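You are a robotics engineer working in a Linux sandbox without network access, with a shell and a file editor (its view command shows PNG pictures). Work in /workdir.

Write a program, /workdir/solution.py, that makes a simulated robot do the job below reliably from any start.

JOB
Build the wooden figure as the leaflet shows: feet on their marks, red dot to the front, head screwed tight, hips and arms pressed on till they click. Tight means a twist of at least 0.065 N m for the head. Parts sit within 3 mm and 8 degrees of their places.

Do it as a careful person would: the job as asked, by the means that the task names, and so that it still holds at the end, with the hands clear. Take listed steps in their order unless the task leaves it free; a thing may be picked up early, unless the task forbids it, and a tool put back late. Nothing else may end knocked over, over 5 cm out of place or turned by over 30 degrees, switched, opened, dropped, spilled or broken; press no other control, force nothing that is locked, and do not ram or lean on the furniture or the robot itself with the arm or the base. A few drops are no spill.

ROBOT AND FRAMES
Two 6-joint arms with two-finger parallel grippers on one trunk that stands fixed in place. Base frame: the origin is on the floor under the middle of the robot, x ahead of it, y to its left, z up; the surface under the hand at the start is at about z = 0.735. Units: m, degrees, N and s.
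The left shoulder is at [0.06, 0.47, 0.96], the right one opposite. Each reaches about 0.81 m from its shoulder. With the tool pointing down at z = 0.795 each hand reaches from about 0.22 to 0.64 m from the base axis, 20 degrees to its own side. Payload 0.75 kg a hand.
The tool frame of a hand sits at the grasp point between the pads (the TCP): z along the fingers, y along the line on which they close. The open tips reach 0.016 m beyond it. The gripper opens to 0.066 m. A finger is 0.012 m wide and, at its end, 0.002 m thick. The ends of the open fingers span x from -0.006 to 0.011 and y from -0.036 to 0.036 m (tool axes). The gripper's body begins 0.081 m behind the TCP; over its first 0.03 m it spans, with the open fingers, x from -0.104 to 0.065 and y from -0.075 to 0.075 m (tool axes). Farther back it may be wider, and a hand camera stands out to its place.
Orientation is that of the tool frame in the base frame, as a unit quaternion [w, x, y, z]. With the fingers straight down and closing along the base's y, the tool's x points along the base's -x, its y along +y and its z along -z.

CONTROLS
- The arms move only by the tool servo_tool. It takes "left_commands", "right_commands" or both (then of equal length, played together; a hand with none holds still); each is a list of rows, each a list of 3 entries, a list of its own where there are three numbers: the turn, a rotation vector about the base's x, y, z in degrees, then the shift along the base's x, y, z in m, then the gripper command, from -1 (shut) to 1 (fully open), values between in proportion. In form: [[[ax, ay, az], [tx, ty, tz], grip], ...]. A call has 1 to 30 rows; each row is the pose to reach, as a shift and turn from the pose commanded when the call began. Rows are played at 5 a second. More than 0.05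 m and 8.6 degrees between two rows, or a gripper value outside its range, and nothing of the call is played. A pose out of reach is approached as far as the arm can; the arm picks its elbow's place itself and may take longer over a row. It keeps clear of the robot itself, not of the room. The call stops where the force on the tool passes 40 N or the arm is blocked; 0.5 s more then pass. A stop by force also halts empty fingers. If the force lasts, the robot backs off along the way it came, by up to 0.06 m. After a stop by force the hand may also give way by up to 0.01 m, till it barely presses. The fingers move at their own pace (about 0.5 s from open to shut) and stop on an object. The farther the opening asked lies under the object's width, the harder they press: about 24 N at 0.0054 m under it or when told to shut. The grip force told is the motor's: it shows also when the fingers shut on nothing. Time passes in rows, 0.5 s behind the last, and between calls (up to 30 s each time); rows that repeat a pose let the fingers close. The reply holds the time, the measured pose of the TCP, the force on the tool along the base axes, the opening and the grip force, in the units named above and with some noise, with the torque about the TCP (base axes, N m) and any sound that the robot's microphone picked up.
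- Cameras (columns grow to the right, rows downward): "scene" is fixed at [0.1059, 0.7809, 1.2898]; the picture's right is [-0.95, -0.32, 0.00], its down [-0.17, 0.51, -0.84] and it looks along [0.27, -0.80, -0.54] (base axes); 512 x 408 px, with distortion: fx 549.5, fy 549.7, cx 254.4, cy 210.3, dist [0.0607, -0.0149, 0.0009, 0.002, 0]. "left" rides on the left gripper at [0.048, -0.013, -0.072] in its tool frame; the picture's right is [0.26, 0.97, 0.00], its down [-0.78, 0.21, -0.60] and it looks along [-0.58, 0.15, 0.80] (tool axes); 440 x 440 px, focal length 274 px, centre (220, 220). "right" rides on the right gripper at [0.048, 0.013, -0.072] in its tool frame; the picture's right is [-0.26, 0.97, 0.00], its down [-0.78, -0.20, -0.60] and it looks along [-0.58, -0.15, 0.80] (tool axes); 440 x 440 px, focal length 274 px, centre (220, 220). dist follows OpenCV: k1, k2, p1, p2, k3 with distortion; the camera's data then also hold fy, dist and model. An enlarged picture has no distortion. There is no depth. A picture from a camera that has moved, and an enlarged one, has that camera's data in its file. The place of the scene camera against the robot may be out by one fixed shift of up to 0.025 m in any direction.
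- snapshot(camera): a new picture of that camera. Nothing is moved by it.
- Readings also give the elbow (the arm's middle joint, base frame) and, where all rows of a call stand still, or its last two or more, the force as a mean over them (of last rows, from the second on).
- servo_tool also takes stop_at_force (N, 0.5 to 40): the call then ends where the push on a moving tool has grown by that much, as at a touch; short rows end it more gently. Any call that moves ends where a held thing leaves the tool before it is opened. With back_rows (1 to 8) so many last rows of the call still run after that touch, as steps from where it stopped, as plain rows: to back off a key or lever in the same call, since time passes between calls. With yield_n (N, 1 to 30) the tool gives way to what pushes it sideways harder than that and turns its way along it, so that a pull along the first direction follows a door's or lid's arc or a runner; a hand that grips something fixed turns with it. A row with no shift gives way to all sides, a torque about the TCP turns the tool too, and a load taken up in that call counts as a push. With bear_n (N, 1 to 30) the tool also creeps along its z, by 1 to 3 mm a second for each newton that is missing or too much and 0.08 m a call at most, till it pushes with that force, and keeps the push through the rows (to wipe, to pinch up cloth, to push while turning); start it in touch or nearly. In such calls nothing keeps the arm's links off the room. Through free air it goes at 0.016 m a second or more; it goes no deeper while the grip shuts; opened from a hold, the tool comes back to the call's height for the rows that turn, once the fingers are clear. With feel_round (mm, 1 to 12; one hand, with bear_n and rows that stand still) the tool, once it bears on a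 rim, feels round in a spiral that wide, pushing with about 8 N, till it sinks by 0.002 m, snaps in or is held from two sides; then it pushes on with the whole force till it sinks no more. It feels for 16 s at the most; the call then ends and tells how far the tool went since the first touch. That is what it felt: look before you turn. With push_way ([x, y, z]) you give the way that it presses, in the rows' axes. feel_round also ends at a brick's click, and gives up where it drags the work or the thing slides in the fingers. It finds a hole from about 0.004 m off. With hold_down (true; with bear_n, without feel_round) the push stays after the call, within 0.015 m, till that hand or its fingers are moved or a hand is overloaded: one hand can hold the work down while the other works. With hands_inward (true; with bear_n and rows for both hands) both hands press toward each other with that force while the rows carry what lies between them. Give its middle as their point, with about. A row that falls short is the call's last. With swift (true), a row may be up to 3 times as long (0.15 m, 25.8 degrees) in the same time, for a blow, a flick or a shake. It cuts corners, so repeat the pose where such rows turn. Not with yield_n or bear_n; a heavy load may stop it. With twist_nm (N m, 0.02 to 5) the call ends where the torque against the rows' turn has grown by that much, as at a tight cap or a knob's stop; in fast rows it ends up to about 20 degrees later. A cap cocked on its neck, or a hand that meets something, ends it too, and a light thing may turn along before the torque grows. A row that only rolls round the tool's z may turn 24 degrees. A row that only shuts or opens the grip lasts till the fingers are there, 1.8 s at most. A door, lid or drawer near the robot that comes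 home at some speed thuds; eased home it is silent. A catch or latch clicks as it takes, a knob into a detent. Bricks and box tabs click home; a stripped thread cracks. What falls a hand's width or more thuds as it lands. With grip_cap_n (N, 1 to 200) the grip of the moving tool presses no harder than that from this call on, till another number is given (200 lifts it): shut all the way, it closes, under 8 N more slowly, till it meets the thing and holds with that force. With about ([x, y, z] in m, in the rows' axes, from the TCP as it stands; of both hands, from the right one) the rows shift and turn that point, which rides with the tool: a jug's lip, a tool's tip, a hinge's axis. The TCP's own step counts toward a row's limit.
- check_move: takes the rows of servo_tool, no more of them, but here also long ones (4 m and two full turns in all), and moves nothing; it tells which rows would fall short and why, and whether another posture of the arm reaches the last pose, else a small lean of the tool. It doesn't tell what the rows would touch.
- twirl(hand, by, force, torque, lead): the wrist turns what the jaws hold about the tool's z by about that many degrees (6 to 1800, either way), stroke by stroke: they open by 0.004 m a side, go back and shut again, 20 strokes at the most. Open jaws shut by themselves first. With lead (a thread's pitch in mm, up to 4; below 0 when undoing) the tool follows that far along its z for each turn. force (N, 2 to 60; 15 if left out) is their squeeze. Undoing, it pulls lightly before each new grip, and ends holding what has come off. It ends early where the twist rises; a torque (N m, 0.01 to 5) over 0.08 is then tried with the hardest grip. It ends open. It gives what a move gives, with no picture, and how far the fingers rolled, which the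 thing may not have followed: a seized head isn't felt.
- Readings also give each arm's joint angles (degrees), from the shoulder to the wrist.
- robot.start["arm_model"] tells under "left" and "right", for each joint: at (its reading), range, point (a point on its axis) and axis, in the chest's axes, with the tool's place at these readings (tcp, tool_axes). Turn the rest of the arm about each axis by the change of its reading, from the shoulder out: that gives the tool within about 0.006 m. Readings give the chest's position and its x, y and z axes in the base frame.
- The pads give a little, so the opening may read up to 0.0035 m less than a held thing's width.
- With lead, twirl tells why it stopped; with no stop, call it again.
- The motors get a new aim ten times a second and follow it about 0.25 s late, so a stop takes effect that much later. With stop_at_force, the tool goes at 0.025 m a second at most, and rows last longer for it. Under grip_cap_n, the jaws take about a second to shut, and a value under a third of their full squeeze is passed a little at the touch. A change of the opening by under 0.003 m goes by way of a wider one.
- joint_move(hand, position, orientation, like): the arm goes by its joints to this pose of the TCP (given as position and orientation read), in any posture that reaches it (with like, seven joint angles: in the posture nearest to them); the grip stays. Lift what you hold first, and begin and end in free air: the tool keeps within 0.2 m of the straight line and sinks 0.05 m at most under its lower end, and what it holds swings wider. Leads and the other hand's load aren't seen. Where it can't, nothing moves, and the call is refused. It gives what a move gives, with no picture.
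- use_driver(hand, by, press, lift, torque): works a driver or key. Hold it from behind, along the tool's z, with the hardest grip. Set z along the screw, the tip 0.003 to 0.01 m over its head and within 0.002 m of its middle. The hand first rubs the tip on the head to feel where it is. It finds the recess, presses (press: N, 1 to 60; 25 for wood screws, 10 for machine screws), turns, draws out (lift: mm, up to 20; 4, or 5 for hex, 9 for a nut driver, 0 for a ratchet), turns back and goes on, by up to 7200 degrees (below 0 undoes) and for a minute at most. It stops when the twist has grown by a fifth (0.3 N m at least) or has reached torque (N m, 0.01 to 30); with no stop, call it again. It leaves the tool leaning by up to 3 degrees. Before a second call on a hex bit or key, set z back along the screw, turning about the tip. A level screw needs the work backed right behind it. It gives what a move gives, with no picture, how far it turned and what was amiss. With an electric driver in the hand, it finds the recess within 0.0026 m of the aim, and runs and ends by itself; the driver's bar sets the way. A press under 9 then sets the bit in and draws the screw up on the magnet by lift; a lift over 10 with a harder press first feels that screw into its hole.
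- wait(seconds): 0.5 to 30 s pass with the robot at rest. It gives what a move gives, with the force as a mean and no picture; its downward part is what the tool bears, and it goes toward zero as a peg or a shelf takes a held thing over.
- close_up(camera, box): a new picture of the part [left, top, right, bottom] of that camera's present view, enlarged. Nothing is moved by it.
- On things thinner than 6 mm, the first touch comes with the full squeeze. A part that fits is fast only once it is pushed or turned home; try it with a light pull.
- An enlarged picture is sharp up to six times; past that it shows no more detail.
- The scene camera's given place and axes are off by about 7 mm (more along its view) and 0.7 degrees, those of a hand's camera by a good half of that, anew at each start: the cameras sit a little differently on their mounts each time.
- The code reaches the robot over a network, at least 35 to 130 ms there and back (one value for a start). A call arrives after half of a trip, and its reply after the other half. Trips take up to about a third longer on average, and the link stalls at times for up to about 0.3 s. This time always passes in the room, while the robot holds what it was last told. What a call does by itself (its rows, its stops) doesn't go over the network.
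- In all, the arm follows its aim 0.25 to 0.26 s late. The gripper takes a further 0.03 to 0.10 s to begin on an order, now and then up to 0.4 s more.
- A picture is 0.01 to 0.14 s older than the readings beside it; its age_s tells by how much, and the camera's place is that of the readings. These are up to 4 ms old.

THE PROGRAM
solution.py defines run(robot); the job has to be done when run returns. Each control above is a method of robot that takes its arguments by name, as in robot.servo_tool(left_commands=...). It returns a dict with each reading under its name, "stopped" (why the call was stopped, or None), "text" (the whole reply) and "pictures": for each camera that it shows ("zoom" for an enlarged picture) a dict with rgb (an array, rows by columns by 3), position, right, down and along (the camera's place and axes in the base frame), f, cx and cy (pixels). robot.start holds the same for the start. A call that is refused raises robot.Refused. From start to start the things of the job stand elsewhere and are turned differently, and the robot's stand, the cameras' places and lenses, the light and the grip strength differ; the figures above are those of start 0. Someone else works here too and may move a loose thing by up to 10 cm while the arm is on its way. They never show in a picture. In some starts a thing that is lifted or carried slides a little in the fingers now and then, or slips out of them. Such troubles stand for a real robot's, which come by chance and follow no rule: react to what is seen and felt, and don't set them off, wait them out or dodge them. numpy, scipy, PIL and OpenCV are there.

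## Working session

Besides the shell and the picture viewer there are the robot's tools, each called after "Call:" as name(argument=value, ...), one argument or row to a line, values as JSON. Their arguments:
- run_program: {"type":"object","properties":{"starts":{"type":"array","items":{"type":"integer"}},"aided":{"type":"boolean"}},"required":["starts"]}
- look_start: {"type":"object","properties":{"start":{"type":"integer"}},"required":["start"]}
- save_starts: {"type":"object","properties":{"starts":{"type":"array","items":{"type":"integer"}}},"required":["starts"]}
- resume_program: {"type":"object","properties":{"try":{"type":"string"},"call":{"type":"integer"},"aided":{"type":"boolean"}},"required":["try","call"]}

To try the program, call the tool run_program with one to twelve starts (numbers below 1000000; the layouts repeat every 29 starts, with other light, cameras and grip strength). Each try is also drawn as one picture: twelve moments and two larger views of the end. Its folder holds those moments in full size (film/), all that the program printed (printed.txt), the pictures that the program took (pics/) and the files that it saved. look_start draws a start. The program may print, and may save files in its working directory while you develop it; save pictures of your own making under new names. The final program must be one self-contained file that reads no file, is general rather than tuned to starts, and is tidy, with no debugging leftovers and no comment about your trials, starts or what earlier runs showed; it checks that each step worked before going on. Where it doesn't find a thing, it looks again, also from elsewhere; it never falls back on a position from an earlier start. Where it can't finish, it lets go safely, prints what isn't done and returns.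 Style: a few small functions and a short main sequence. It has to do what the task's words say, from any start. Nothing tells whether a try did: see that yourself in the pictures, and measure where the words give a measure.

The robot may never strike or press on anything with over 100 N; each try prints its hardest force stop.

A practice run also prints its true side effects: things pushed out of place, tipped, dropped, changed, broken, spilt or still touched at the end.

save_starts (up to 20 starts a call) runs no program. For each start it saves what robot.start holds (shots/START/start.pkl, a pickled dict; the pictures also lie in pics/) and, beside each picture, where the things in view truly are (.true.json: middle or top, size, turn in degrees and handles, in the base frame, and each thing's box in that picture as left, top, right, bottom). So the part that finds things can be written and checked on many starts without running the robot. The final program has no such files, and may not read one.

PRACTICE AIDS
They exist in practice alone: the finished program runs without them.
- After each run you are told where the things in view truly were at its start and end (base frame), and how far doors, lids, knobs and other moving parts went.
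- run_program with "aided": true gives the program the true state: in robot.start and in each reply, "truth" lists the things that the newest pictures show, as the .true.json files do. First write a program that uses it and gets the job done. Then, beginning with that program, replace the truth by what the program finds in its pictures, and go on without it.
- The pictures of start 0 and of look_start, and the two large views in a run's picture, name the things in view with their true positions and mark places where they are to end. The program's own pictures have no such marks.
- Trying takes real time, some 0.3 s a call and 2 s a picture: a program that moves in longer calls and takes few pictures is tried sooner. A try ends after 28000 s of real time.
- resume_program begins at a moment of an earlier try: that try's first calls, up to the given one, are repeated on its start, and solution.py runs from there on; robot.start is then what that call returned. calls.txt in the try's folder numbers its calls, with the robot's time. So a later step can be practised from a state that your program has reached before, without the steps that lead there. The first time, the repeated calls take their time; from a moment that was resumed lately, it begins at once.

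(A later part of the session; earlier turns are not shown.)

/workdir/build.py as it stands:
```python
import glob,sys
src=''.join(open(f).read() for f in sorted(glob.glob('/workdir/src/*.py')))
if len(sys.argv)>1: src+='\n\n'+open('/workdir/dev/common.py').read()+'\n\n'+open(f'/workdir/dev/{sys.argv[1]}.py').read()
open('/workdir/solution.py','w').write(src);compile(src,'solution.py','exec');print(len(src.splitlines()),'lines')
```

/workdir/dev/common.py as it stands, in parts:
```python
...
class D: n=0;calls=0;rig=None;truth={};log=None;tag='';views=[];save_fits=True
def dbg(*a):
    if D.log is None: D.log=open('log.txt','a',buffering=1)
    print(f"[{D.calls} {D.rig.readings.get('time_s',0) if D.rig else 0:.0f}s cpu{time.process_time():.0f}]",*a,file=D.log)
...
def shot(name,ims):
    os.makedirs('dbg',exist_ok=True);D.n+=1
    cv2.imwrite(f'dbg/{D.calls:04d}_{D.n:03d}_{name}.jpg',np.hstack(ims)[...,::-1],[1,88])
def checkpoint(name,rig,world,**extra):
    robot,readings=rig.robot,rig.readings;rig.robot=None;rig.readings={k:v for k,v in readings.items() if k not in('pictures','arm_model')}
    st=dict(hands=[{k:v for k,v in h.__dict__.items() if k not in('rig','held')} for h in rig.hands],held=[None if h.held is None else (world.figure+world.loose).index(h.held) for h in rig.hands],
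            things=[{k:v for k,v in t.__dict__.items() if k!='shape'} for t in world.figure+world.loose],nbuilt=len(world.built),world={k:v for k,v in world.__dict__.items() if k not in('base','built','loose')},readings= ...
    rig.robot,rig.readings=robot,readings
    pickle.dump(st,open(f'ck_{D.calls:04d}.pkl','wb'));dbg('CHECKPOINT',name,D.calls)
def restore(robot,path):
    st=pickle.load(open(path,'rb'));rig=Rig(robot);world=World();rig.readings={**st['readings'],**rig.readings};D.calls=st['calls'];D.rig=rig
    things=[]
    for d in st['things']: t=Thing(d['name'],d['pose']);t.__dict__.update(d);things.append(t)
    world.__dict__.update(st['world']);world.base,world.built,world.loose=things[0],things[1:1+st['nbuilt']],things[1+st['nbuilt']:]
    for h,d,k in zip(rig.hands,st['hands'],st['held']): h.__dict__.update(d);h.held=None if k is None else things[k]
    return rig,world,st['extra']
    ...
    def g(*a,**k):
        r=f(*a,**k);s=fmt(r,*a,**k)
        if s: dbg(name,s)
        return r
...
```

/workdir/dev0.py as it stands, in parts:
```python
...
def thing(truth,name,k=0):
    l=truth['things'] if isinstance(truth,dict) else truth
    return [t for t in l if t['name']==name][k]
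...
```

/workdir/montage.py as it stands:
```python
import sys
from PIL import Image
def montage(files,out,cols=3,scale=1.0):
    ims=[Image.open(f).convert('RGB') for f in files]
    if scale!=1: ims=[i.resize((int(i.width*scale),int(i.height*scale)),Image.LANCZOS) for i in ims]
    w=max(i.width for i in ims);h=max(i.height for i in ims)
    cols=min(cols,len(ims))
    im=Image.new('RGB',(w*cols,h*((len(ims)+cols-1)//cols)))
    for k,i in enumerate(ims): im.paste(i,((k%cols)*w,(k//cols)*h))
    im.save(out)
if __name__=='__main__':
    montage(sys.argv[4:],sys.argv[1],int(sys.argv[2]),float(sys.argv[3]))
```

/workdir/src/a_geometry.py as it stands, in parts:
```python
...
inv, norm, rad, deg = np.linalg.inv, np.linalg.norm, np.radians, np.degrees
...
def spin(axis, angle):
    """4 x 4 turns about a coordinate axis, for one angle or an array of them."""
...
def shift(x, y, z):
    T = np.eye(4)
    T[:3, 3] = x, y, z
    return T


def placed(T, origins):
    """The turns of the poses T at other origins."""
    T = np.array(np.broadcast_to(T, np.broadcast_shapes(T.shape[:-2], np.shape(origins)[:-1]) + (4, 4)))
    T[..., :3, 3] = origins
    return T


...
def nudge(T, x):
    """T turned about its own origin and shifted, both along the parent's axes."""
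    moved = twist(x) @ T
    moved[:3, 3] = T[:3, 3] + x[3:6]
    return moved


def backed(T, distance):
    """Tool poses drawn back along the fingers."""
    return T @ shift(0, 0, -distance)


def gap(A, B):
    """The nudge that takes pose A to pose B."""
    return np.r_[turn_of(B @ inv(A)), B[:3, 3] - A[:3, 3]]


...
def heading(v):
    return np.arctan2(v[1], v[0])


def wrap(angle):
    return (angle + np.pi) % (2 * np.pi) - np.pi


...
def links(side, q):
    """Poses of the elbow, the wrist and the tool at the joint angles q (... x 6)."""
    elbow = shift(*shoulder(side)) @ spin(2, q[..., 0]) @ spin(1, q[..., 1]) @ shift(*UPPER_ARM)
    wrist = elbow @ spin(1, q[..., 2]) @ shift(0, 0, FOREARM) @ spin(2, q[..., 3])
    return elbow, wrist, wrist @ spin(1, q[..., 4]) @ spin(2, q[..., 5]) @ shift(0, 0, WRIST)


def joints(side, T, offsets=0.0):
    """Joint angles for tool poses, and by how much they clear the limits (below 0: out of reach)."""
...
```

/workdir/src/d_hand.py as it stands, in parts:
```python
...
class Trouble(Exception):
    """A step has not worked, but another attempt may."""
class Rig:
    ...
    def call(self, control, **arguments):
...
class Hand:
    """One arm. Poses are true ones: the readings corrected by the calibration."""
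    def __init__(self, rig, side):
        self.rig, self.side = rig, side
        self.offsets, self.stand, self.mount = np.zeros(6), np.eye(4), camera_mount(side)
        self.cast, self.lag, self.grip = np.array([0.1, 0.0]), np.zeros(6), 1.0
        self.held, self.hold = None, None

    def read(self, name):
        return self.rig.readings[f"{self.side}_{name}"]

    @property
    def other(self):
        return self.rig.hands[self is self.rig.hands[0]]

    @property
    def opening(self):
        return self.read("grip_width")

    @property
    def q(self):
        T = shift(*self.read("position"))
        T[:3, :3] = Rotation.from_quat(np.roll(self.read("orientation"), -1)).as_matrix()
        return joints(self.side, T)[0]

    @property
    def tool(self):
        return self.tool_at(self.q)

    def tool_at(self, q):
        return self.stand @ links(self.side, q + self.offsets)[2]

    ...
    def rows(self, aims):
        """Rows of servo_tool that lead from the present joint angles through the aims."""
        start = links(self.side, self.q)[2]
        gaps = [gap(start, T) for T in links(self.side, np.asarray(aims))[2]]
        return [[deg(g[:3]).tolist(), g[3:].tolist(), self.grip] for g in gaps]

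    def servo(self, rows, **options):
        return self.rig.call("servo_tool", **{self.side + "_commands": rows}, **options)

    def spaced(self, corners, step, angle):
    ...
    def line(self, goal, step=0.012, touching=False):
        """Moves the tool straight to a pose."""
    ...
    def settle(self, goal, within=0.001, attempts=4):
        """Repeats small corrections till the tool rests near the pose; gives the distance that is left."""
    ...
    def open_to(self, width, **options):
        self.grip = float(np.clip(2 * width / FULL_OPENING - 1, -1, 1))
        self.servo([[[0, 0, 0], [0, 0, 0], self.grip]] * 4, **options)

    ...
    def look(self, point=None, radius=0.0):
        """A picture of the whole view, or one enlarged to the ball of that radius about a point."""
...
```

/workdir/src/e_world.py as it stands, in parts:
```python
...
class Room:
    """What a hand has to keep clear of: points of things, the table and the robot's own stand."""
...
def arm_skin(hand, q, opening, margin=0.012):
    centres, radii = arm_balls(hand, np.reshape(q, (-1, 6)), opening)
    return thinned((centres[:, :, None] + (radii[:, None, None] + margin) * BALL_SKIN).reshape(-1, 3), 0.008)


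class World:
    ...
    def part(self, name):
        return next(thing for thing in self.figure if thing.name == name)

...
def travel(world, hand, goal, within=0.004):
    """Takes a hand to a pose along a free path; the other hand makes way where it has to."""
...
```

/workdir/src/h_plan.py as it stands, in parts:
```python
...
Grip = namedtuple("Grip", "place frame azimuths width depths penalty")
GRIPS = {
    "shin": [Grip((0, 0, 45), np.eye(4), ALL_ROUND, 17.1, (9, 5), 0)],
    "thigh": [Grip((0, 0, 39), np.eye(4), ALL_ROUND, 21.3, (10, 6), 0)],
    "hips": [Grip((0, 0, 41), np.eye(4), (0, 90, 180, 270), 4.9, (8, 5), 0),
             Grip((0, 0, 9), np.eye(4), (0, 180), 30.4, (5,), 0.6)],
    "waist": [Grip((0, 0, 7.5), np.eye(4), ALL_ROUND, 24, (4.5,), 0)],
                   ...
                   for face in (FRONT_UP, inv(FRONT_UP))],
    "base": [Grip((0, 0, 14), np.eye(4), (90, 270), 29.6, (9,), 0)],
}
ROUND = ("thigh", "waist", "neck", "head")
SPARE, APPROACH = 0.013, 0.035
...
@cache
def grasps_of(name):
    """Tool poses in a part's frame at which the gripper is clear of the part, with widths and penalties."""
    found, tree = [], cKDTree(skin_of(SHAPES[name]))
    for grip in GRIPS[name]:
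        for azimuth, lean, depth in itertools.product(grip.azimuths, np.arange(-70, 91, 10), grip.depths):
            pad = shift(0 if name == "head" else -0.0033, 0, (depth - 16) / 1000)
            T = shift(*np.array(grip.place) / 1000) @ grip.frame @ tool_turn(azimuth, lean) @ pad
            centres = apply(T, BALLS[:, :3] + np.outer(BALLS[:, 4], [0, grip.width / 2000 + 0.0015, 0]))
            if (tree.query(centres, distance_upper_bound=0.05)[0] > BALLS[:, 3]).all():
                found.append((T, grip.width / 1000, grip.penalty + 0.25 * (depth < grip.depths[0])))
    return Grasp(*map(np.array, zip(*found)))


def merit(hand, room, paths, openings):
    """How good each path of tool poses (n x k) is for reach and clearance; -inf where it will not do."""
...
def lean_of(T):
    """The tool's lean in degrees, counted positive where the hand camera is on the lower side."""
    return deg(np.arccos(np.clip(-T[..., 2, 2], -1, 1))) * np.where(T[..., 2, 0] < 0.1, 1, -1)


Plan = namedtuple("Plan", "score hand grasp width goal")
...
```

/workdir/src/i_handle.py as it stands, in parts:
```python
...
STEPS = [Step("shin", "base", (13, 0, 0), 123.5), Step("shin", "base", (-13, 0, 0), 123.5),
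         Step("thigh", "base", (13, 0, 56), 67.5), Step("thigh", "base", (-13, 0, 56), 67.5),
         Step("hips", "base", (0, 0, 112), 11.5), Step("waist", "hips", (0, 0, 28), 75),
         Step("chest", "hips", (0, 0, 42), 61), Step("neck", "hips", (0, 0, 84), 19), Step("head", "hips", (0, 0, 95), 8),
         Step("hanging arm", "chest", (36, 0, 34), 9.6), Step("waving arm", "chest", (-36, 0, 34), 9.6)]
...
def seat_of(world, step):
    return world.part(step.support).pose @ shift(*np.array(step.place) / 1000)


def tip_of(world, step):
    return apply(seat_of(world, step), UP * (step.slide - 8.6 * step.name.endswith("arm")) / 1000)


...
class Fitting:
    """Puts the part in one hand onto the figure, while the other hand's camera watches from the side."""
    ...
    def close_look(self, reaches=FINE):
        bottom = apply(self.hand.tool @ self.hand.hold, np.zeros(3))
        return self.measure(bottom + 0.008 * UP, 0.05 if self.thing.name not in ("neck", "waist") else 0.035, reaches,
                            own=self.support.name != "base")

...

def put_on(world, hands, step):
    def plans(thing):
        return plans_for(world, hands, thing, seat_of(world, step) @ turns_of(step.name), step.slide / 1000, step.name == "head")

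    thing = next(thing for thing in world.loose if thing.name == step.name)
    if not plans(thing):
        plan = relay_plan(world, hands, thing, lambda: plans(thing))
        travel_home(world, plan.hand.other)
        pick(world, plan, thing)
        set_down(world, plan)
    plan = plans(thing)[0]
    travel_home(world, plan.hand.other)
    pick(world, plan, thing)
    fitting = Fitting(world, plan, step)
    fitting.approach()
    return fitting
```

View /workdir/tmp/m.png

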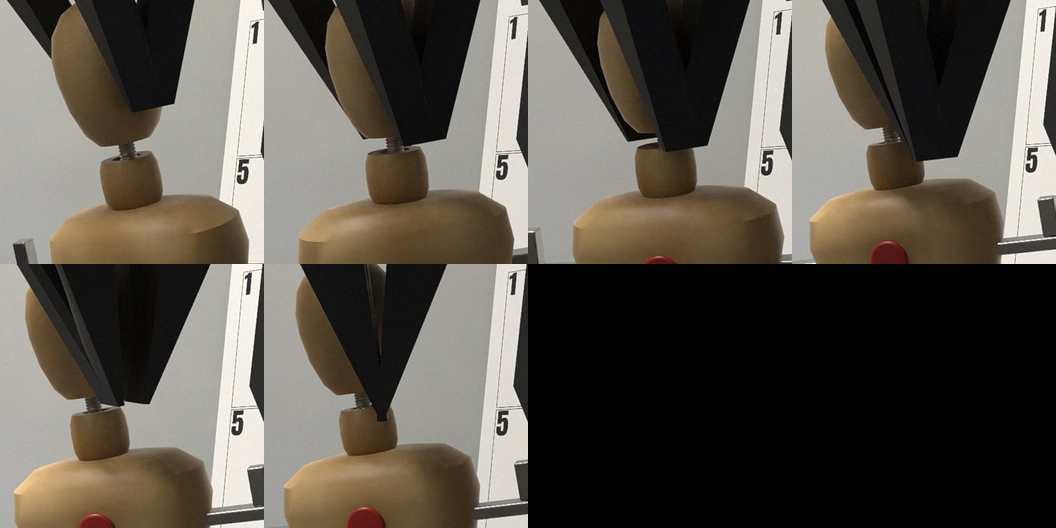

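```bash
cd /workdir; python3 - <<'E'
p='src/d_hand.py';s=open(p).read()
s=s.replace('''        self.held, self.hold = None, None

''','''        self.held, self.hold, self.command = None, None, self.reading

''',1)
s=s.replace('''    @property
    def q(self):
        T = shift(*self.read("position"))
        T[:3, :3] = Rotation.from_quat(np.roll(self.read("orientation"), -1)).as_matrix()
        return joints(self.side, T)[0]
''','''    @property
    def reading(self):
        T = shift(*self.read("position"))
        T[:3, :3] = Rotation.from_quat(np.roll(self.read("orientation"), -1)).as_matrix()
        return T

    @property
    def q(self):
        return joints(self.side, self.reading)[0]
''')
s=s.replace('''        start = links(self.side, self.q)[2]
        gaps = [gap(start, T) for T in links(self.side, np.asarray(aims))[2]]
        return [[deg(g[:3]).tolist(), g[3:].tolist(), self.grip] for g in gaps]

    def servo(self, rows, **options):
        return self.rig.call("servo_tool", **{self.side + "_commands": rows}, **options)
''','''        lead = wrap(joints(self.side, self.command)[0] - self.q)
        return [gap(self.command, T) for T in links(self.side, np.asarray(aims) + lead)[2]]

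    def servo(self, rows, **options):
        commands = [[deg(row[:3]).tolist(), row[3:].tolist(), self.grip] for row in rows]
        reply = self.rig.call("servo_tool", **{self.side + "_commands": commands}, **options)
        self.command = self.reading if reply["stopped"] else nudge(self.command, rows[-1])
        return reply

    def take_command(self):
        """Commands the pose that is read, so that the commanded pose is known from here on."""
        self.command = self.reading
        self.rig.call("joint_move", hand=self.side, position=list(self.read("position")),
                      orientation=list(self.read("orientation")), like=list(self.read("joint angles")))

    def roll(self, angle, step, **options):
        """Turns the last joint alone by the angle, so many degrees a row."""
        angles = np.linspace(0, angle, int(abs(angle) / rad(step)) + 2)[1:]
        return self.servo([np.r_[self.command[:3, 2] * a, 0, 0, 0] for a in np.r_[angles, angle, angle]], **options)
''')
s=s.replace('''self.servo([[[0, 0, 0], [0, 0, 0], self.grip]] * 4, **options)''','''self.servo(np.zeros((4, 6)), **options)''')
open(p,'w').write(s)
E
cat > dev/h2.py <<'E'
def tr(name):
    t=[t for t in D.rig.readings.get('truth') or [] if t['name']==name]
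    return t and (t[0]['centre'],t[0].get('yaw'))
def run(robot):
    rig,world,ex=restore(robot,'/workdir/runs/013_start20/ck_0470.pkl')
    try:
        h=rig.hands[0];step=STEPS[8];f=Fitting(world,Plan(0,h,None,ex['width'],seat_of(world,step)@ex['turn']),step);f.bias=ex['bias']
        def state(tag):
            dbg(tag,'q',h.q*57.3,'lead',(joints(h.side,h.command)[0]-h.q)*57.3,'w %.1f'%(h.opening*1e3),'Fg',h.read('gripper_force'),'M',h.read('moment')[2],'off',gap(f.tool_at(0),h.tool)[3:]*1e3)
        def see():
            v=h.other.look(tip_of(world,STEPS[8]),0.03);shot('tw',[v.rgb[::-1,::-1]]);dbg('   truth',tr('head'),tr('figure base'),tr('neck'))
        h.line(f.tool_at(f.slide+0.012));state('up');h.take_command();state('sync');h.settle(f.tool_at(f.slide+0.003),0.0006,4);f.close_look();h.settle(f.tool_at(f.slide+0.002),0.0006,4);state('over')
        h.line(f.tool_at(f.slide-0.005),0.003,touching=True);state('down')
        h.roll(rad(160)-h.q[5],15,twist_nm=0.05);state('first');see()
        for k in range(11):
            h.open_to(0.036);h.roll(rad(-140)-h.q[5],23);state('back')
            goal=placed(spin(2,heading(h.tool[:,0]))@spin(1,np.pi)@spin(2,np.pi),f.tool_at(0.002)[:3,3]);h.settle(goal,0.001,3);state('settled')
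            h.open_to(0,grip_cap_n=10);state('shut')
            r=h.roll(rad(300),15,twist_nm=0.05);state('turned');see()
            if r['stopped']:
                checkpoint('stopped',rig,world)
                for j in range(8):
                    h.roll(rad(3),3);state('  more')
                see();break
    except Exception: dbg(traceback.format_exc());print('EXC')
E
python3 build.py h2
```

```text
1428 lines
```

Call:
resume_program(
  try="013_start20",
  call=470,
  aided=true,
)

```text
start 20: the program ran to its end; ended at 806 s after 94 calls; force stops 0; side effects: lf head is still touched; picture: runs/015_start20/film.png
truly, at the start (base frame, m): figure base middle [0.384, 0.08, 0.807], turned -87.0 degrees; shin with foot middle [0.355, 0.328, 0.763], turned 34.0 degrees; thigh middle [0.463, 0.304, 0.763], turned -118.0 degrees; shin with foot middle [0.545, 0.299, 0.763], turned -140.0 degrees; thigh middle [0.548, 0.18, 0.763], turned 36.0 degrees; waist ball middle [0.48, 0.137, 0.742], turned -104.0 degrees; chest piece middle [0.52, 0.072, 0.756], turned -18.0 degrees; neck middle [0.503, -0.195, 0.74], turned 107.0 degrees; hips with spine middle [0.451, -0.186, 0.786], turned -126.0 degrees; head middle [0.441, -0.101, 0.764], turned 133.0 degrees; hanging arm middle [0.319, 0.236, 0.742], turned 180.0 degrees; waving arm middle [0.303, -0.077, 0.742], turned -145.0 degrees; leg parts board middle [0.46, 0.235, 0.751], turned -90.0 degrees; yellow t-shirt middle [0.452, 0.469, 0.761], its own corners (two of the hem, then the upper outer ends) [[0.47, 0.461, 0.736], [0.436, 0.519, 0.736], [0.414, 0.556, 0.74], [0.519, 0.396, 0.736]], the middle of its top edge [0.452, 0.584, 0.736], 24% lying open; trunk parts board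 middle [0.482, -0.085, 0.749], turned -84.0 degrees; leaflet middle [0.685, 0.036, 0.868], turned -92.0 degrees
truly, at the end (base frame, m): figure base middle [0.382, 0.08, 0.807], turned 148.0 degrees; shin with foot middle [0.398, 0.081, 0.783], turned 147.0 degrees; thigh middle [0.393, 0.074, 0.839], turned 1.0 degrees; shin with foot middle [0.376, 0.095, 0.783], turned 149.0 degrees; thigh middle [0.372, 0.087, 0.839], turned -168.0 degrees; waist ball middle [0.382, 0.081, 0.902], turned 167.0 degrees; chest piece middle [0.382, 0.081, 0.93], turned 150.0 degrees; neck middle [0.382, 0.081, 0.957], turned 62.0 degrees; hips with spine middle [0.382, 0.08, 0.919], turned 150.0 degrees; head middle [0.382, 0.08, 0.979], turned 130.0 degrees; hanging arm middle [0.319, 0.236, 0.742], turned 180.0 degrees; waving arm middle [0.303, -0.077, 0.742], turned -145.0 degrees; leg parts board middle [0.46, 0.235, 0.751], turned -90.0 degrees; trunk parts board middle [0.482, -0.085, 0.749], turned -84.0 degrees; leaflet middle [0.685, 0.036, 0.868], turned -92.0 degrees
```

```bash
cd /workdir; cut -c1-220 runs/015_start20/log.txt | grep -v "fit fig"; python3 montage.py tmp/m.png 5 0.5 runs/015_start20/dbg/*tw.jpg
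```

```text
[471 630s cpu0] up q [-49.21  32.16  53.27  -1.41  96.36  33.61] lead [ 0.19  1.5  -0.   -0.18 -0.08 -0.12] w 24.0 Fg 30.4 M 0.02 off [ 0.39  1.17 22.69]
[472 631s cpu0] sync q [-49.17  32.42  53.4   -1.45  96.3   33.64] lead [-0.03 -0.26 -0.14  0.04  0.06 -0.04] w 24.0 Fg 30.2 M 0.02 off [ 0.5   1.27 19.65]
[478 635s cpu1] measure [0.72 0.63] miss [ 0.21 -0.25  0.    0.38  1.58 10.34]
[482 639s cpu1] over q [-49.15  32.27  55.48  -1.9   94.33  33.7 ] lead [ 0.11 -0.76 -0.84 -0.21  0.52  0.03] w 24.0 Fg 29.7 M -0.01 off [-0.23  0.59  9.97]
[483 640s cpu1] down q [-49.19  32.37  56.19  -1.79  93.52  33.52] lead [ 0.09 -0.37  0.18 -0.35 -0.01  0.25] w 24.0 Fg 30.9 M -0.03 off [0.07 0.18 5.27]
[484 643s cpu1] first q [-49.07  32.22  56.58  -2.01  93.32 159.83] lead [-0.03 -0.21 -0.21 -0.14  0.19  0.43] w 24.0 Fg 29.9 M 0.02 off [-0.11  0.89  4.66]
[485 643s cpu1]    truth ([0.383, 0.081, 0.983], 150.0) ([0.383, 0.081, 0.807], -87.0) ([0.383, 0.081, 0.957], 152.0)
[487 649s cpu1] back q [ -49.15   32.62   56.52   -2.16   93.58 -139.57] lead [ 0.05 -0.61 -0.15  0.02 -0.07 -0.11] w 36.0 Fg 0.0 M -0.03 off [-1.42  0.49  1.4 ]
[489 651s cpu1] settled q [ -49.95   31.78   57.86   -0.13   91.86 -140.44] lead [ 0.24 -1.99 -0.27 -0.06  0.02  0.14] w 36.0 Fg 0.0 M -0.02 off [-0.76 -0.28  1.76]
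[490 653s cpu1] shut q [ -49.82   31.62   57.95   -0.14   92.03 -140.47] lead [ 0.11 -1.83 -0.37 -0.05 -0.16  0.17] w 24.6 Fg 8.3 M -0.04 off [-0.54  1.23  2.65]
[491 661s cpu1] turned q [-49.8   31.33  58.42   0.02  91.82 159.4 ] lead [ 0.09 -1.54 -0.83 -0.22  0.06  0.32] w 24.6 Fg 9.0 M 0.05 off [-0.63  2.43  2.76]
[492 661s cpu1]    truth ([0.383, 0.083, 0.983], -149.0) ([0.383, 0.082, 0.807], -106.0) ([0.383, 0.083, 0.957], 133.0)
[494 667s cpu1] back q [ -49.8    31.41   57.89   -0.1    91.97 -139.65] lead [ 0.09 -1.62 -0.31 -0.09 -0.09  0.03] w 35.6 Fg 0.1 M -0.02 off [-0.14  1.13  4.89]
[497 670s cpu1] settled q [ -49.8    32.16   57.08   -0.47   92.23 -139.66] lead [-0.2  -1.83  0.1   0.18 -0.42 -0.09] w 35.6 Fg 0.0 M -0.01 off [ 0.33 -1.37  2.45]
[498 672s cpu1] shut q [ -49.91   32.14   57.07   -0.35   92.27 -139.76] lead [-0.09 -1.81  0.11  0.06 -0.45  0.02] w 24.4 Fg 8.7 M 0.02 off [-0.18 -1.68  2.66]
[499 680s cpu1] turned q [-50.1   31.94  57.34  -0.28  91.94 159.93] lead [ 0.1  -1.61 -0.15 -0.01 -0.13  0.35] w 24.2 Fg 8.6 M 0.01 off [-1.2  -2.68  3.08]
[500 680s cpu1]    truth ([0.379, 0.08, 0.983], -86.0) ([0.378, 0.077, 0.808], -123.0) ([0.378, 0.08, 0.958], 115.0)
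[502 686s cpu1] back q [ -50.04   31.82   57.73   -0.32   91.59 -139.24] lead [ 0.04 -1.49 -0.55  0.03  0.22 -0.33] w 36.2 Fg 0.0 M -0.04 off [-0.99 -2.29  2.09]
[505 688s cpu1] settled q [ -49.85   31.86   57.61   -0.02   92.26 -139.05] lead [-0.05 -1.14 -0.5  -0.09  0.05  0.23] w 36.2 Fg 0.1 M -0.01 off [-0.15  0.92  2.34]
[506 691s cpu1] shut q [ -50.14   31.79   57.73   -0.13   92.21 -138.85] lead [ 0.23 -1.07 -0.62  0.03  0.11  0.04] w 24.4 Fg 7.9 M 0.04 off [-2.58 -0.78  2.34]
[507 696s cpu1] turned q [-50.35  31.79  57.59  -0.12  92.22 160.99] lead [ 0.45 -1.07 -0.47  0.01  0.1   0.22] w 24.2 Fg 8.0 M 0.0 off [-3.71 -2.28  3.05]
[508 696s cpu1]    truth ([0.383, 0.075, 0.983], -20.0) ([0.377, 0.079, 0.809], -135.0) ([0.383, 0.076, 0.958], 81.0)
[510 701s cpu1] back q [ -50.11   31.84   57.3    -0.03   92.6  -139.47] lead [ 0.2  -1.12 -0.18 -0.08 -0.28 -0.32] w 36.4 Fg 0.8 M -0.01 off [-1.98 -0.48  4.14]
[513 704s cpu1] settled q [ -49.85   31.97   57.64   -0.24   91.99 -139.22] lead [ 0.77 -1.36 -0.21  0.18 -0.03  0.  ] w 36.5 Fg 0.4 M 0.03 off [-0.16 -0.28  1.15]
[514 706s cpu1] shut q [ -49.61   31.97   57.79   -0.03   92.09 -139.3 ] lead [ 0.53 -1.36 -0.36 -0.03 -0.14  0.09] w 23.3 Fg 8.3 M -0.02 off [1.48 2.22 0.43]
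[515 712s cpu1] turned q [-49.08  32.06  57.9    0.04  92.02 160.48] lead [-0.01 -1.45 -0.47 -0.1  -0.07  0.33] w 23.2 Fg 8.0 M 0.03 off [ 5.25  5.53 -0.98]
[516 712s cpu1]    truth ([0.388, 0.086, 0.982], 57.0) ([0.386, 0.086, 0.808], 2.0) ([0.387, 0.086, 0.958], -140.0)
[518 717s cpu1] back q [ -49.1    32.     57.61   -0.01   92.01 -139.91] lead [ 0.01 -1.39 -0.18 -0.05 -0.05 -0.02] w 36.2 Fg 0.0 M 0.02 off [5.63 4.53 1.05]
[520 719s cpu1] settled q [ -49.77   31.89   57.49   -0.49   92.21 -140.6 ] lead [ 0.08 -1.52  0.31  0.2  -0.52 -0.04] w 36.2 Fg 0.2 M -0.01 off [-0.46 -0.17  2.75]
[521 722s cpu1] shut q [ -49.68   31.93   57.38   -0.37   92.28 -140.67] lead [-0.01 -1.56  0.41  0.08 -0.6   0.03] w 23.6 Fg 8.1 M 0.01 off [0.56 0.53 2.95]
[522 731s cpu1] turned q [-49.66  31.62  57.76  -0.15  91.65 159.17] lead [-0.03 -1.25  0.04 -0.14  0.03  0.21] w 23.0 Fg 8.7 M 0.03 off [1.76 0.52 3.71]
[523 731s cpu1]    truth ([0.379, 0.084, 0.983], 121.0) ([0.387, 0.08, 0.81], -11.0) ([0.38, 0.083, 0.959], -156.0)
[525 736s cpu1] back q [ -49.97   31.5    58.54   -0.34   91.33 -139.65] lead [ 0.28 -1.13 -0.74  0.05  0.36 -0.31] w 36.1 Fg 0.2 M -0.08 off [-1.86 -0.38  0.67]
[528 739s cpu1] settled q [ -49.74   32.4    57.3     0.09   92.04 -139.66] lead [-0.39 -2.2   0.17 -0.2  -0.11  0.24] w 36.2 Fg 0.5 M -0.01 off [ 2.25  0.21 -0.86]
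[529 742s cpu1] shut q [ -50.16   32.34   57.29    0.18   92.35 -139.68] lead [ 0.03 -2.14  0.18 -0.29 -0.41  0.26] w 23.2 Fg 8.6 M 0.02 off [-1.09 -1.19 -0.28]
[530 747s cpu1] turned q [-50.16  32.22  57.69  -0.11  92.26 160.34] lead [ 0.04 -2.02 -0.22 -0.   -0.32  0.26] w 22.9 Fg 8.4 M 0.01 off [-2.59 -0.98 -1.31]
[531 747s cpu1]    truth ([0.382, 0.079, 0.981], -137.0) ([0.382, 0.079, 0.808], -172.0) ([0.381, 0.079, 0.957], 102.0)
[533 753s cpu1] back q [ -50.1    32.11   57.8    -0.17   92.04 -139.78] lead [-0.03 -1.91 -0.33  0.05 -0.11  0.03] w 36.0 Fg 0.1 M -0.02 off [-2.08 -0.98 -0.89]
[536 756s cpu1] settled q [ -49.9    31.95   57.5    -0.13   92.17 -139.58] lead [-0.01 -1.91 -0.06 -0.07 -0.11  0.09] w 36.0 Fg 0.1 M 0.01 off [-0.26 -0.18  2.15]
[537 758s cpu1] shut q [ -49.94   31.86   57.64   -0.13   92.11 -139.63] lead [ 0.03 -1.83 -0.2  -0.07 -0.05  0.13] w 24.2 Fg 8.8 M 0.01 off [-0.77 -0.18  2.15]
[538 763s cpu1] turned q [-49.95  31.81  57.75  -0.26  92.23 160.33] lead [ 0.04 -1.78 -0.3   0.05 -0.17  0.2 ] w 24.2 Fg 8.6 M 0.02 off [-1.66  0.13  2.03]
[539 763s cpu1]    truth ([0.381, 0.08, 0.98], -77.0) ([0.381, 0.08, 0.807], 180.0) ([0.381, 0.081, 0.957], 94.0)
[541 769s cpu1] back q [ -49.97   31.71   57.75   -0.25   92.14 -139.66] lead [ 0.07 -1.67 -0.31  0.05 -0.09 -0.26] w 36.2 Fg 0.0 M -0.01 off [-1.67 -0.17  2.95]
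[544 772s cpu1] settled q [ -49.77   31.86   58.06   -0.24   91.68 -139.37] lead [-0.17 -0.36 -0.66 -0.22  0.4  -0.02] w 36.2 Fg 0.1 M 0.01 off [ 0.16  0.52 -0.05]
[545 774s cpu1] shut q [ -49.87   32.12   57.83   -0.4    92.1  -139.56] lead [-0.06 -0.61 -0.43 -0.07 -0.02  0.17] w 24.0 Fg 8.9 M -0.02 off [-1.36  0.03 -1.1 ]
[546 780s cpu1] turned q [-49.94  32.26  58.06  -0.43  91.91 160.2 ] lead [ 0.01 -0.75 -0.66 -0.04  0.17  0.44] w 22.7 Fg 8.6 M 0.01 off [-1.96 -0.37 -3.52]
[547 780s cpu1]    truth ([0.381, 0.08, 0.98], -16.0) ([0.381, 0.08, 0.807], 179.0) ([0.381, 0.08, 0.957], 94.0)
[549 786s cpu1] back q [ -49.98   32.25   58.07   -0.4    91.73 -139.83] lead [ 0.04 -0.74 -0.67 -0.06  0.35 -0.12] w 35.8 Fg 0.0 M 0.0 off [-1.77 -0.98 -3.5 ]
[552 788s cpu1] settled q [ -49.54   31.77   57.49   -0.56   92.09 -139.48] lead [-0.21 -1.48 -0.74  0.2   0.07  0.19] w 35.8 Fg 0.1 M -0.01 off [1.17 0.74 3.77]
[553 791s cpu1] shut q [ -49.81   31.76   57.21   -0.57   92.38 -139.35] lead [ 0.07 -1.47 -0.46  0.2  -0.23  0.07] w 24.2 Fg 8.7 M 0.01 off [-0.77 -0.76  5.37]
[554 796s cpu1]     servo_tool {'twist_nm': 0.05} stopped in row 15 (left hand): the torque grew by the amount asked; the commanded pose is now the measured one stopped in row 15 (left hand): the torque grew by the amoun
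[554 796s cpu1] turned q [-49.69  31.71  57.21  -0.43  92.26  52.9 ] lead [0. 0. 0. 0. 0. 0.] w 24.2 Fg 9.1 M -0.07 off [ 0.75 -0.07  5.79]
[555 796s cpu1]    truth ([0.383, 0.08, 0.979], 151.0) ([0.383, 0.08, 0.807], 150.0) ([0.384, 0.08, 0.957], 65.0)
[555 796s cpu1] CHECKPOINT stopped 555
[556 797s cpu1]   more q [-49.7   31.8   57.07  -0.4   92.42  54.92] lead [ 0.02 -0.09  0.14 -0.03 -0.17  0.98] w 24.2 Fg 8.2 M 0.07 off [ 0.65 -0.07  5.67]
[557 798s cpu1]   more q [-49.71  31.73  57.2   -0.38  92.26  57.79] lead [ 0.02 -0.02  0.01 -0.05 -0.01  1.11] w 24.2 Fg 8.7 M 0.06 off [ 0.75 -0.07  5.69]
[558 800s cpu1]   more q [-49.73  31.75  57.15  -0.34  92.42  60.63] lead [ 0.05 -0.04  0.06 -0.09 -0.16  1.27] w 24.2 Fg 8.8 M 0.09 off [0.45 0.13 5.77]
[559 801s cpu1]   more q [-49.57  31.81  57.05  -0.75  92.52  63.83] lead [-0.12 -0.1   0.16  0.33 -0.27  1.07] w 24.2 Fg 8.4 M 0.07 off [0.46 0.15 5.76]
[560 802s cpu1]   more q [-49.59  31.84  56.99  -0.72  92.57  66.8 ] lead [-0.1  -0.13  0.22  0.29 -0.31  1.1 ] w 24.2 Fg 8.8 M 0.07 off [0.45 0.04 5.76]
[561 804s cpu1]   more q [-49.59  31.77  57.1   -0.7   92.43  69.83] lead [-0.1  -0.06  0.11  0.28 -0.17  1.07] w 24.2 Fg 8.5 M 0.11 off [0.55 0.04 5.77]
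[562 805s cpu1]   more q [-49.6   31.79  57.09  -0.67  92.44  73.  ] lead [-0.08 -0.08  0.11  0.24 -0.18  0.9 ] w 24.2 Fg 8.4 M 0.06 off [0.55 0.04 5.67]
[563 806s cpu1]   more q [-49.63  31.74  57.21  -0.72  92.53  75.95] lead [-0.06 -0.03 -0.    0.29 -0.28  0.95] w 24.2 Fg 8.4 M 0.07 off [-0.25  0.35  5.55]
[564 806s cpu1]    truth ([0.382, 0.08, 0.979], 130.0) ([0.382, 0.08, 0.807], 148.0) ([0.382, 0.081, 0.957], 62.0)
```

```bash
cd /workdir
python3 - <<'E'
p='src/h_plan.py';s=open(p).read()
s=s.replace('''    "base": [Grip((0, 0, 14), np.eye(4), (90, 270), 29.6, (9,), 0)],
''','''    "base": [Grip((0, 0, 14), np.eye(4), (90, 270), 29.6, (9,), 0)],
    "steady": [Grip((0, 0, 9), np.eye(4), (0, 180), 30.4, (12,), 0), Grip((0, 0, 9), np.eye(4), (90, 270), 50, (9,), 0.3)],
''')
s=s.replace('''def grasps_of(name):''','''def grasps_of(name, purpose=None):''').replace("for grip in GRIPS[name]:","for grip in GRIPS[purpose or name]:")
open(p,'w').write(s)
p='src/i_handle.py';s=open(p).read()
s=s.replace('''

def put_on(''','''
    def press(self):
        """Pushes the part down harder and harder, keeping it in line, till it clicks."""
        clicks, lead = self.hand.rig.clicks, np.zeros(6)
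        for depth in np.arange(0.003, 0.04, 0.004):
            self.hand.line(nudge(self.tool_at(-depth), lead), 0.004, touching=True)
            if self.hand.rig.clicks > clicks:
                return self.hand.line(self.tool_at(0))
            lead[:5] += 0.7 * gap(self.hand.tool, self.tool_at(0))[:5]
        raise Trouble(f"the {self.thing.name} does not click")


def swept_by(hand):
    """Joint angles that the last joint passes in a whole stroke."""
    return np.c_[np.tile(hand.q[:5], (12, 1)), rad(np.arange(-165, 180, 30))]


def steady(world, hand):
    """Takes hold of the figure by its hips, clear of the other hand's strokes."""
    hips, grasps = world.part("hips"), grasps_of("hips", "steady")
    room = Room([world.room().tree.data, arm_skin(hand.other, swept_by(hand.other), 0.04)])
    tools = hips.pose @ grasps.tool
    score = merit(hand, room, np.stack([backed(tools, back) for back in (0, 0.02, APPROACH + 0.01)], 1), grasps.width + SPARE)
    score -= grasps.penalty + abs(lean_of(tools) - 70) / 60
    if score.max() == -np.inf:
        raise Trouble("the hips cannot be held")
    grasp, width = grasps.tool[score.argmax()], grasps.width[score.argmax()]
    hand.open_to(width + SPARE)
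    travel(world, hand, backed(hips.pose @ grasp, APPROACH + 0.01), 0.003)
    hand.line(backed(hips.pose @ grasp, 0.002), 0.008)
    hand.settle(hips.pose @ grasp, 0.001)
    hand.open_to(0, grip_cap_n=15)
    if abs(hand.opening - width) > 0.006:
        raise Trouble("the fingers did not get hold of the hips")


def put_on(''')
open(p,'w').write(s)
E
cat > dev/h2.py <<'E'
def tr(name):
    t=[t for t in D.rig.readings.get('truth') or [] if t['name']==name]
    return t and (t[0]['centre'],t[0].get('yaw'))
def run(robot):
    rig,world,ex=restore(robot,'/workdir/runs/013_start20/ck_0470.pkl')
    try:
        h=rig.hands[0];step=STEPS[8];f=Fitting(world,Plan(0,h,None,ex['width'],seat_of(world,step)@ex['turn']),step);f.bias=ex['bias']
        def state(tag):
            dbg(tag,'q6 %.1f'%(h.q[5]*57.3),'lead %.2f'%((joints(h.side,h.command)[0]-h.q)[5]*57.3),'w %.1f'%(h.opening*1e3),'Fg',h.read('gripper_force'),'M',h.read('moment')[2],'off',gap(f.tool_at(0),h.tool)[3:]*1e3)
        def see():
            v=h.other.look();shot('tw',[v.rgb[::-1,::-1],h.look(tip_of(world,step),.035).rgb[::-1,::-1]]);rig.call('snapshot',camera='scene');dbg('   truth',tr('head'),tr('figure base'),tr('hips with spine'),tr('chest piece'))
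        h.line(f.tool_at(f.slide+0.012));h.take_command();h.other.take_command();h.settle(f.tool_at(f.slide+0.003),0.0006,4);f.close_look();h.settle(f.tool_at(f.slide+0.002),0.0006,4);state('over')
        h.line(f.tool_at(f.slide-0.005),0.003,touching=True);state('down');f.close_look()
        steady(world,h.other);dbg('steady',h.other.opening,lean_of(h.other.tool));state('held');see()
        h.roll(rad(160)-h.q[5],15,twist_nm=0.05);state('first');see()
        for k in range(11):
            h.open_to(0.036);h.roll(rad(-150)-h.q[5],23);state('back')
            goal=placed(spin(2,heading(h.tool[:,0]))@spin(1,np.pi)@spin(2,np.pi),f.tool_at(0.001)[:3,3]);h.settle(goal,0.0025,2)
            h.open_to(0,grip_cap_n=10)
            r=h.roll(rad(310),18,twist_nm=0.04);state('turned');see()
            if r['stopped']:
                checkpoint('stopped',rig,world)
                h.open_to(0.036);h.roll(rad(-150)-h.q[5],23);h.open_to(0,grip_cap_n=200)
                for j in range(45):
                    r=h.roll(rad(4),2);state('  more')
                    if 'heard' in r['text']: break
                see();break
    except Exception: dbg(traceback.format_exc());print('EXC')
E
python3 build.py h2
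```

```text
1466 lines
```

Call:
resume_program(
  try="013_start20",
  call=470,
  aided=true,
)

```text
start 20: the program ran to its end; ended at 836 s after 130 calls; force stops 0; side effects: lf hips is still touched; lf head is still touched; picture: runs/016_start20/film.png
truly, at the start (base frame, m): figure base middle [0.384, 0.08, 0.807], turned -87.0 degrees; shin with foot middle [0.355, 0.328, 0.763], turned 34.0 degrees; thigh middle [0.463, 0.304, 0.763], turned -118.0 degrees; shin with foot middle [0.545, 0.299, 0.763], turned -140.0 degrees; thigh middle [0.548, 0.18, 0.763], turned 36.0 degrees; waist ball middle [0.48, 0.137, 0.742], turned -104.0 degrees; chest piece middle [0.52, 0.072, 0.756], turned -18.0 degrees; neck middle [0.503, -0.195, 0.74], turned 107.0 degrees; hips with spine middle [0.451, -0.186, 0.786], turned -126.0 degrees; head middle [0.441, -0.101, 0.764], turned 133.0 degrees; hanging arm middle [0.319, 0.236, 0.742], turned 180.0 degrees; waving arm middle [0.303, -0.077, 0.742], turned -145.0 degrees; leg parts board middle [0.46, 0.235, 0.751], turned -90.0 degrees; yellow t-shirt middle [0.452, 0.469, 0.761], its own corners (two of the hem, then the upper outer ends) [[0.47, 0.461, 0.736], [0.436, 0.519, 0.736], [0.414, 0.556, 0.74], [0.519, 0.396, 0.736]], the middle of its top edge [0.452, 0.584, 0.736], 24% lying open; trunk parts board middle [0.482, -0.085, 0.749], turned -84.0 degrees; leaflet middle [0.685, 0.036, 0.868], turned -92.0 degrees
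truly, at the end (base frame, m): figure base middle [0.385, 0.081, 0.807], turned -99.0 degrees; shin with foot middle [0.378, 0.096, 0.783], turned -101.0 degrees; thigh middle [0.386, 0.094, 0.839], turned 113.0 degrees; shin with foot middle [0.373, 0.069, 0.783], turned -99.0 degrees; thigh middle [0.382, 0.068, 0.839], turned -57.0 degrees; waist ball middle [0.384, 0.08, 0.902], turned -85.0 degrees; chest piece middle [0.384, 0.081, 0.93], turned -98.0 degrees; neck middle [0.385, 0.08, 0.957], turned 134.0 degrees; hips with spine middle [0.385, 0.081, 0.919], turned -98.0 degrees; head middle [0.385, 0.081, 0.979], turned 159.0 degrees; hanging arm middle [0.319, 0.236, 0.742], turned 180.0 degrees; waving arm middle [0.303, -0.077, 0.742], turned -145.0 degrees; leg parts board middle [0.46, 0.235, 0.751], turned -90.0 degrees; trunk parts board middle [0.482, -0.085, 0.749], turned -84.0 degrees; leaflet middle [0.685, 0.036, 0.868], turned -92.0 degrees; yellow t-shirt middle [0.452, 0.469, 0.761], its own corners (two of the hem, then the upper outer ends) [[0.47, 0.461, 0.736], [0.436, 0.519, 0.736], [0.414, 0.556, 0.74], [0.519, 0.396, 0.736]], the middle of its top edge [0.452, 0.584, 0.736], 24% lying open
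```

```bash
cd /workdir; cut -c1-200 runs/016_start20/log.txt | grep -v "fit fig\|back q6" | sed 's/cpu[0-9]*//'; python3 montage.py tmp/m.png 3 0.45 runs/016_start20/dbg/*tw.jpg
```

```text
[479 636s ] measure [0.76 0.69] miss [-0.23  0.28  0.   -2.1   0.35 10.02]
[480 637s ] over q6 33.6 lead 0.12 w 24.0 Fg 30.2 M -0.01 off [-0.42 -0.38 10.18]
[481 638s ] down q6 33.8 lead 0.10 w 24.0 Fg 30.2 M 0.01 off [-0.09  0.42  5.61]
[483 638s ] measure [0.72 0.68] miss [-0.35 -0.29 -0.    0.34 -0.47  5.57]
[491 656s ] steady 0.0269 79.95832146379522
[491 656s ] held q6 33.8 lead 0.07 w 24.0 Fg 29.3 M 0.0 off [0.09 0.87 5.77]
[494 656s ]    truth ([0.383, 0.082, 0.984], -84.0) ([0.383, 0.081, 0.807], -87.0) ([0.383, 0.081, 0.919], -85.0) ([0.382, 0.081, 0.93], -85.0)
[495 660s ] first q6 159.8 lead 0.24 w 24.0 Fg 30.2 M -0.02 off [0.5  1.46 5.77]
[498 660s ]    truth ([0.383, 0.082, 0.983], 150.0) ([0.383, 0.081, 0.807], -87.0) ([0.383, 0.081, 0.919], -85.0) ([0.382, 0.081, 0.93], -85.0)
[504 675s ] turned q6 159.2 lead 0.24 w 22.6 Fg 8.6 M 0.02 off [ 0.57  1.2  -0.68]
[507 675s ]    truth ([0.382, 0.082, 0.983], -160.0) ([0.383, 0.082, 0.807], -87.0) ([0.382, 0.082, 0.919], -85.0) ([0.382, 0.082, 0.931], -85.0)
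[511 690s ] turned q6 159.9 lead 0.32 w 22.6 Fg 8.7 M 0.0 off [ 0.47  1.3  -0.99]
[514 690s ]    truth ([0.383, 0.082, 0.982], -108.0) ([0.383, 0.082, 0.807], -87.0) ([0.383, 0.082, 0.919], -85.0) ([0.383, 0.082, 0.93], -85.0)
[518 704s ] turned q6 159.9 lead 0.38 w 23.2 Fg 8.5 M 0.03 off [ 0.77  1.2  -1.18]
[521 704s ]    truth ([0.383, 0.082, 0.981], -57.0) ([0.383, 0.082, 0.807], -87.0) ([0.383, 0.082, 0.919], -85.0) ([0.383, 0.082, 0.93], -85.0)
[525 719s ] turned q6 159.8 lead 0.33 w 23.5 Fg 7.7 M 0.0 off [ 0.48  1.5  -1.19]
[528 719s ]    truth ([0.383, 0.082, 0.981], -7.0) ([0.383, 0.082, 0.807], -87.0) ([0.383, 0.082, 0.919], -85.0) ([0.383, 0.082, 0.93], -85.0)
[532 732s ] turned q6 159.8 lead 0.43 w 23.3 Fg 8.4 M -0.01 off [ 0.38  1.6  -1.29]
[535 732s ]    truth ([0.383, 0.082, 0.98], 44.0) ([0.383, 0.082, 0.807], -87.0) ([0.383, 0.082, 0.919], -85.0) ([0.383, 0.082, 0.93], -85.0)
[539 748s ] turned q6 160.2 lead 0.16 w 22.9 Fg 8.8 M 0.03 off [ 0.48  1.7  -2.8 ]
[542 748s ]    truth ([0.383, 0.083, 0.98], 101.0) ([0.383, 0.082, 0.807], -87.0) ([0.383, 0.083, 0.919], -85.0) ([0.382, 0.082, 0.931], -85.0)
[546 759s ]     servo_tool {'twist_nm': 0.04} stopped in row 11 (left hand): the torque grew by the amount asked; the commanded pose is now the measured one stopped in row 11 (left hand): the torq
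[546 759s ] turned q6 28.8 lead 0.00 w 24.4 Fg 8.2 M -0.08 off [ 0.18  1.7  -0.07]
[549 759s ]    truth ([0.383, 0.082, 0.979], -73.0) ([0.383, 0.082, 0.807], -87.0) ([0.383, 0.082, 0.919], -85.0) ([0.383, 0.082, 0.93], -85.0)
[549 759s ] CHECKPOINT stopped 549
[553 767s ]   more q6 -146.9 lead 0.90 w 23.8 Fg 30.0 M 0.08 off [0.64 1.83 2.4 ]
[554 769s ]   more q6 -143.3 lead 1.26 w 23.8 Fg 30.3 M 0.07 off [0.84 1.83 2.31]
[555 770s ]   more q6 -139.3 lead 1.25 w 23.8 Fg 29.9 M 0.04 off [0.84 1.83 2.31]
[556 772s ]   more q6 -135.3 lead 1.29 w 23.8 Fg 30.0 M 0.06 off [0.84 1.72 2.31]
[557 774s ]   more q6 -131.3 lead 1.32 w 23.8 Fg 29.9 M 0.09 off [0.84 1.62 2.31]
[558 775s ]   more q6 -127.5 lead 1.46 w 23.6 Fg 30.4 M 0.04 off [0.83 1.62 2.32]
[559 777s ]   more q6 -123.6 lead 1.57 w 23.6 Fg 30.1 M 0.16 off [0.93 1.62 2.32]
[560 778s ]   more q6 -119.6 lead 1.63 w 23.8 Fg 29.5 M 0.07 off [0.63 1.42 2.22]
[561 780s ]   more q6 -115.6 lead 1.64 w 23.8 Fg 30.0 M 0.09 off [0.63 1.31 2.23]
[562 781s ]   more q6 -111.7 lead 1.73 w 23.8 Fg 29.8 M 0.09 off [0.63 1.31 2.23]
[563 783s ]   more q6 -107.9 lead 1.90 w 23.8 Fg 29.7 M 0.1 off [0.63 1.32 2.12]
[564 784s ]   more q6 -103.7 lead 1.68 w 23.6 Fg 30.3 M 0.16 off [0.42 0.91 1.94]
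[565 786s ]   more q6 -99.6 lead 1.63 w 23.6 Fg 30.1 M 0.14 off [0.42 0.91 1.94]
[566 788s ]   more q6 -96.1 lead 2.08 w 23.6 Fg 30.1 M 0.18 off [0.42 0.91 1.95]
[567 789s ]   more q6 -91.9 lead 1.90 w 23.6 Fg 30.1 M 0.17 off [0.52 0.8  1.86]
[568 790s ]   more q6 -88.2 lead 2.23 w 23.6 Fg 30.4 M 0.18 off [0.52 0.9  1.86]
[569 792s ]   more q6 -84.3 lead 2.31 w 23.6 Fg 30.1 M 0.18 off [0.43 1.1  1.7 ]
[570 794s ]   more q6 -80.5 lead 2.45 w 23.6 Fg 29.6 M 0.23 off [0.43 1.1  1.81]
[571 795s ]   more q6 -76.4 lead 2.35 w 23.6 Fg 30.3 M 0.26 off [0.53 1.09 1.81]
[572 797s ]   more q6 -72.4 lead 2.37 w 23.6 Fg 30.3 M 0.2 off [0.53 1.09 1.81]
[573 798s ]   more q6 -68.8 lead 2.75 w 23.6 Fg 29.7 M 0.26 off [0.53 1.19 1.81]
[574 800s ]   more q6 -64.7 lead 2.66 w 23.6 Fg 29.5 M 0.3 off [0.83 1.09 1.63]
[575 801s ]   more q6 -60.7 lead 2.74 w 23.6 Fg 29.6 M 0.27 off [0.83 1.19 1.73]
[576 803s ]   more q6 -56.8 lead 2.78 w 23.6 Fg 30.3 M 0.3 off [1.34 1.39 1.94]
[577 804s ]   more q6 -53.0 lead 2.98 w 23.6 Fg 29.7 M 0.33 off [1.44 1.39 1.94]
[578 806s ]   more q6 -49.0 lead 2.96 w 23.8 Fg 30.3 M 0.31 off [1.74 1.28 1.87]
[579 808s ]   more q6 -44.9 lead 2.87 w 23.8 Fg 30.0 M 0.31 off [1.74 1.28 1.87]
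[580 809s ]   more q6 -41.3 lead 3.29 w 23.8 Fg 29.8 M 0.34 off [1.84 1.38 1.87]
[581 811s ]   more q6 -37.2 lead 3.24 w 23.8 Fg 29.6 M 0.33 off [2.05 1.57 1.93]
[582 812s ]   more q6 -33.4 lead 3.43 w 23.8 Fg 30.3 M 0.4 off [2.05 1.57 1.93]
[583 814s ]   more q6 -29.3 lead 3.27 w 23.8 Fg 30.0 M 0.4 off [2.16 1.68 1.81]
[584 815s ]   more q6 -25.4 lead 3.39 w 23.8 Fg 30.2 M 0.41 off [2.26 1.68 1.82]
[585 817s ]   more q6 -21.0 lead 2.98 w 23.8 Fg 30.1 M 0.32 off [1.95 1.48 1.83]
[586 818s ]   more q6 -16.7 lead 2.71 w 23.9 Fg 30.2 M 0.3 off [1.76 1.48 1.84]
[587 820s ]   more q6 -12.4 lead 2.43 w 24.0 Fg 30.0 M 0.27 off [1.05 1.48 1.52]
[588 822s ]   more q6 -8.4 lead 2.38 w 24.0 Fg 30.3 M 0.2 off [1.26 1.39 1.34]
[589 823s ]   more q6 -3.1 lead 1.09 w 23.8 Fg 29.9 M 0.08 off [1.16 1.69 1.42]
[590 825s ]   more q6 0.4 lead 1.62 w 23.8 Fg 29.9 M 0.1 off [0.68 2.59 1.43]
[591 826s ]   more q6 3.9 lead 2.12 w 23.6 Fg 29.8 M 0.19 off [0.67 2.39 1.43]
[592 828s ]   more q6 7.9 lead 2.06 w 23.6 Fg 30.0 M 0.26 off [1.28 2.   1.44]
[593 829s ]   more q6 11.0 lead 3.05 w 23.6 Fg 30.2 M 0.35 off [1.28 2.   1.44]
[594 831s ]   more q6 15.4 lead 2.65 w 23.8 Fg 29.9 M 0.34 off [0.98 1.7  1.44]
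[595 832s ]   more q6 19.3 lead 2.66 w 23.8 Fg 30.1 M 0.32 off [1.18 1.5  1.34]
[596 834s ]   more q6 23.5 lead 2.52 w 24.0 Fg 29.8 M 0.25 off [1.19 2.11 1.42]
[597 835s ]   more q6 27.7 lead 2.29 w 24.1 Fg 30.3 M 0.22 off [1.6  2.71 1.13]
[600 835s ]    truth ([0.385, 0.081, 0.979], 159.0) ([0.385, 0.081, 0.807], -99.0) ([0.385, 0.081, 0.919], -98.0) ([0.384, 0.081, 0.93], -98.0)
```

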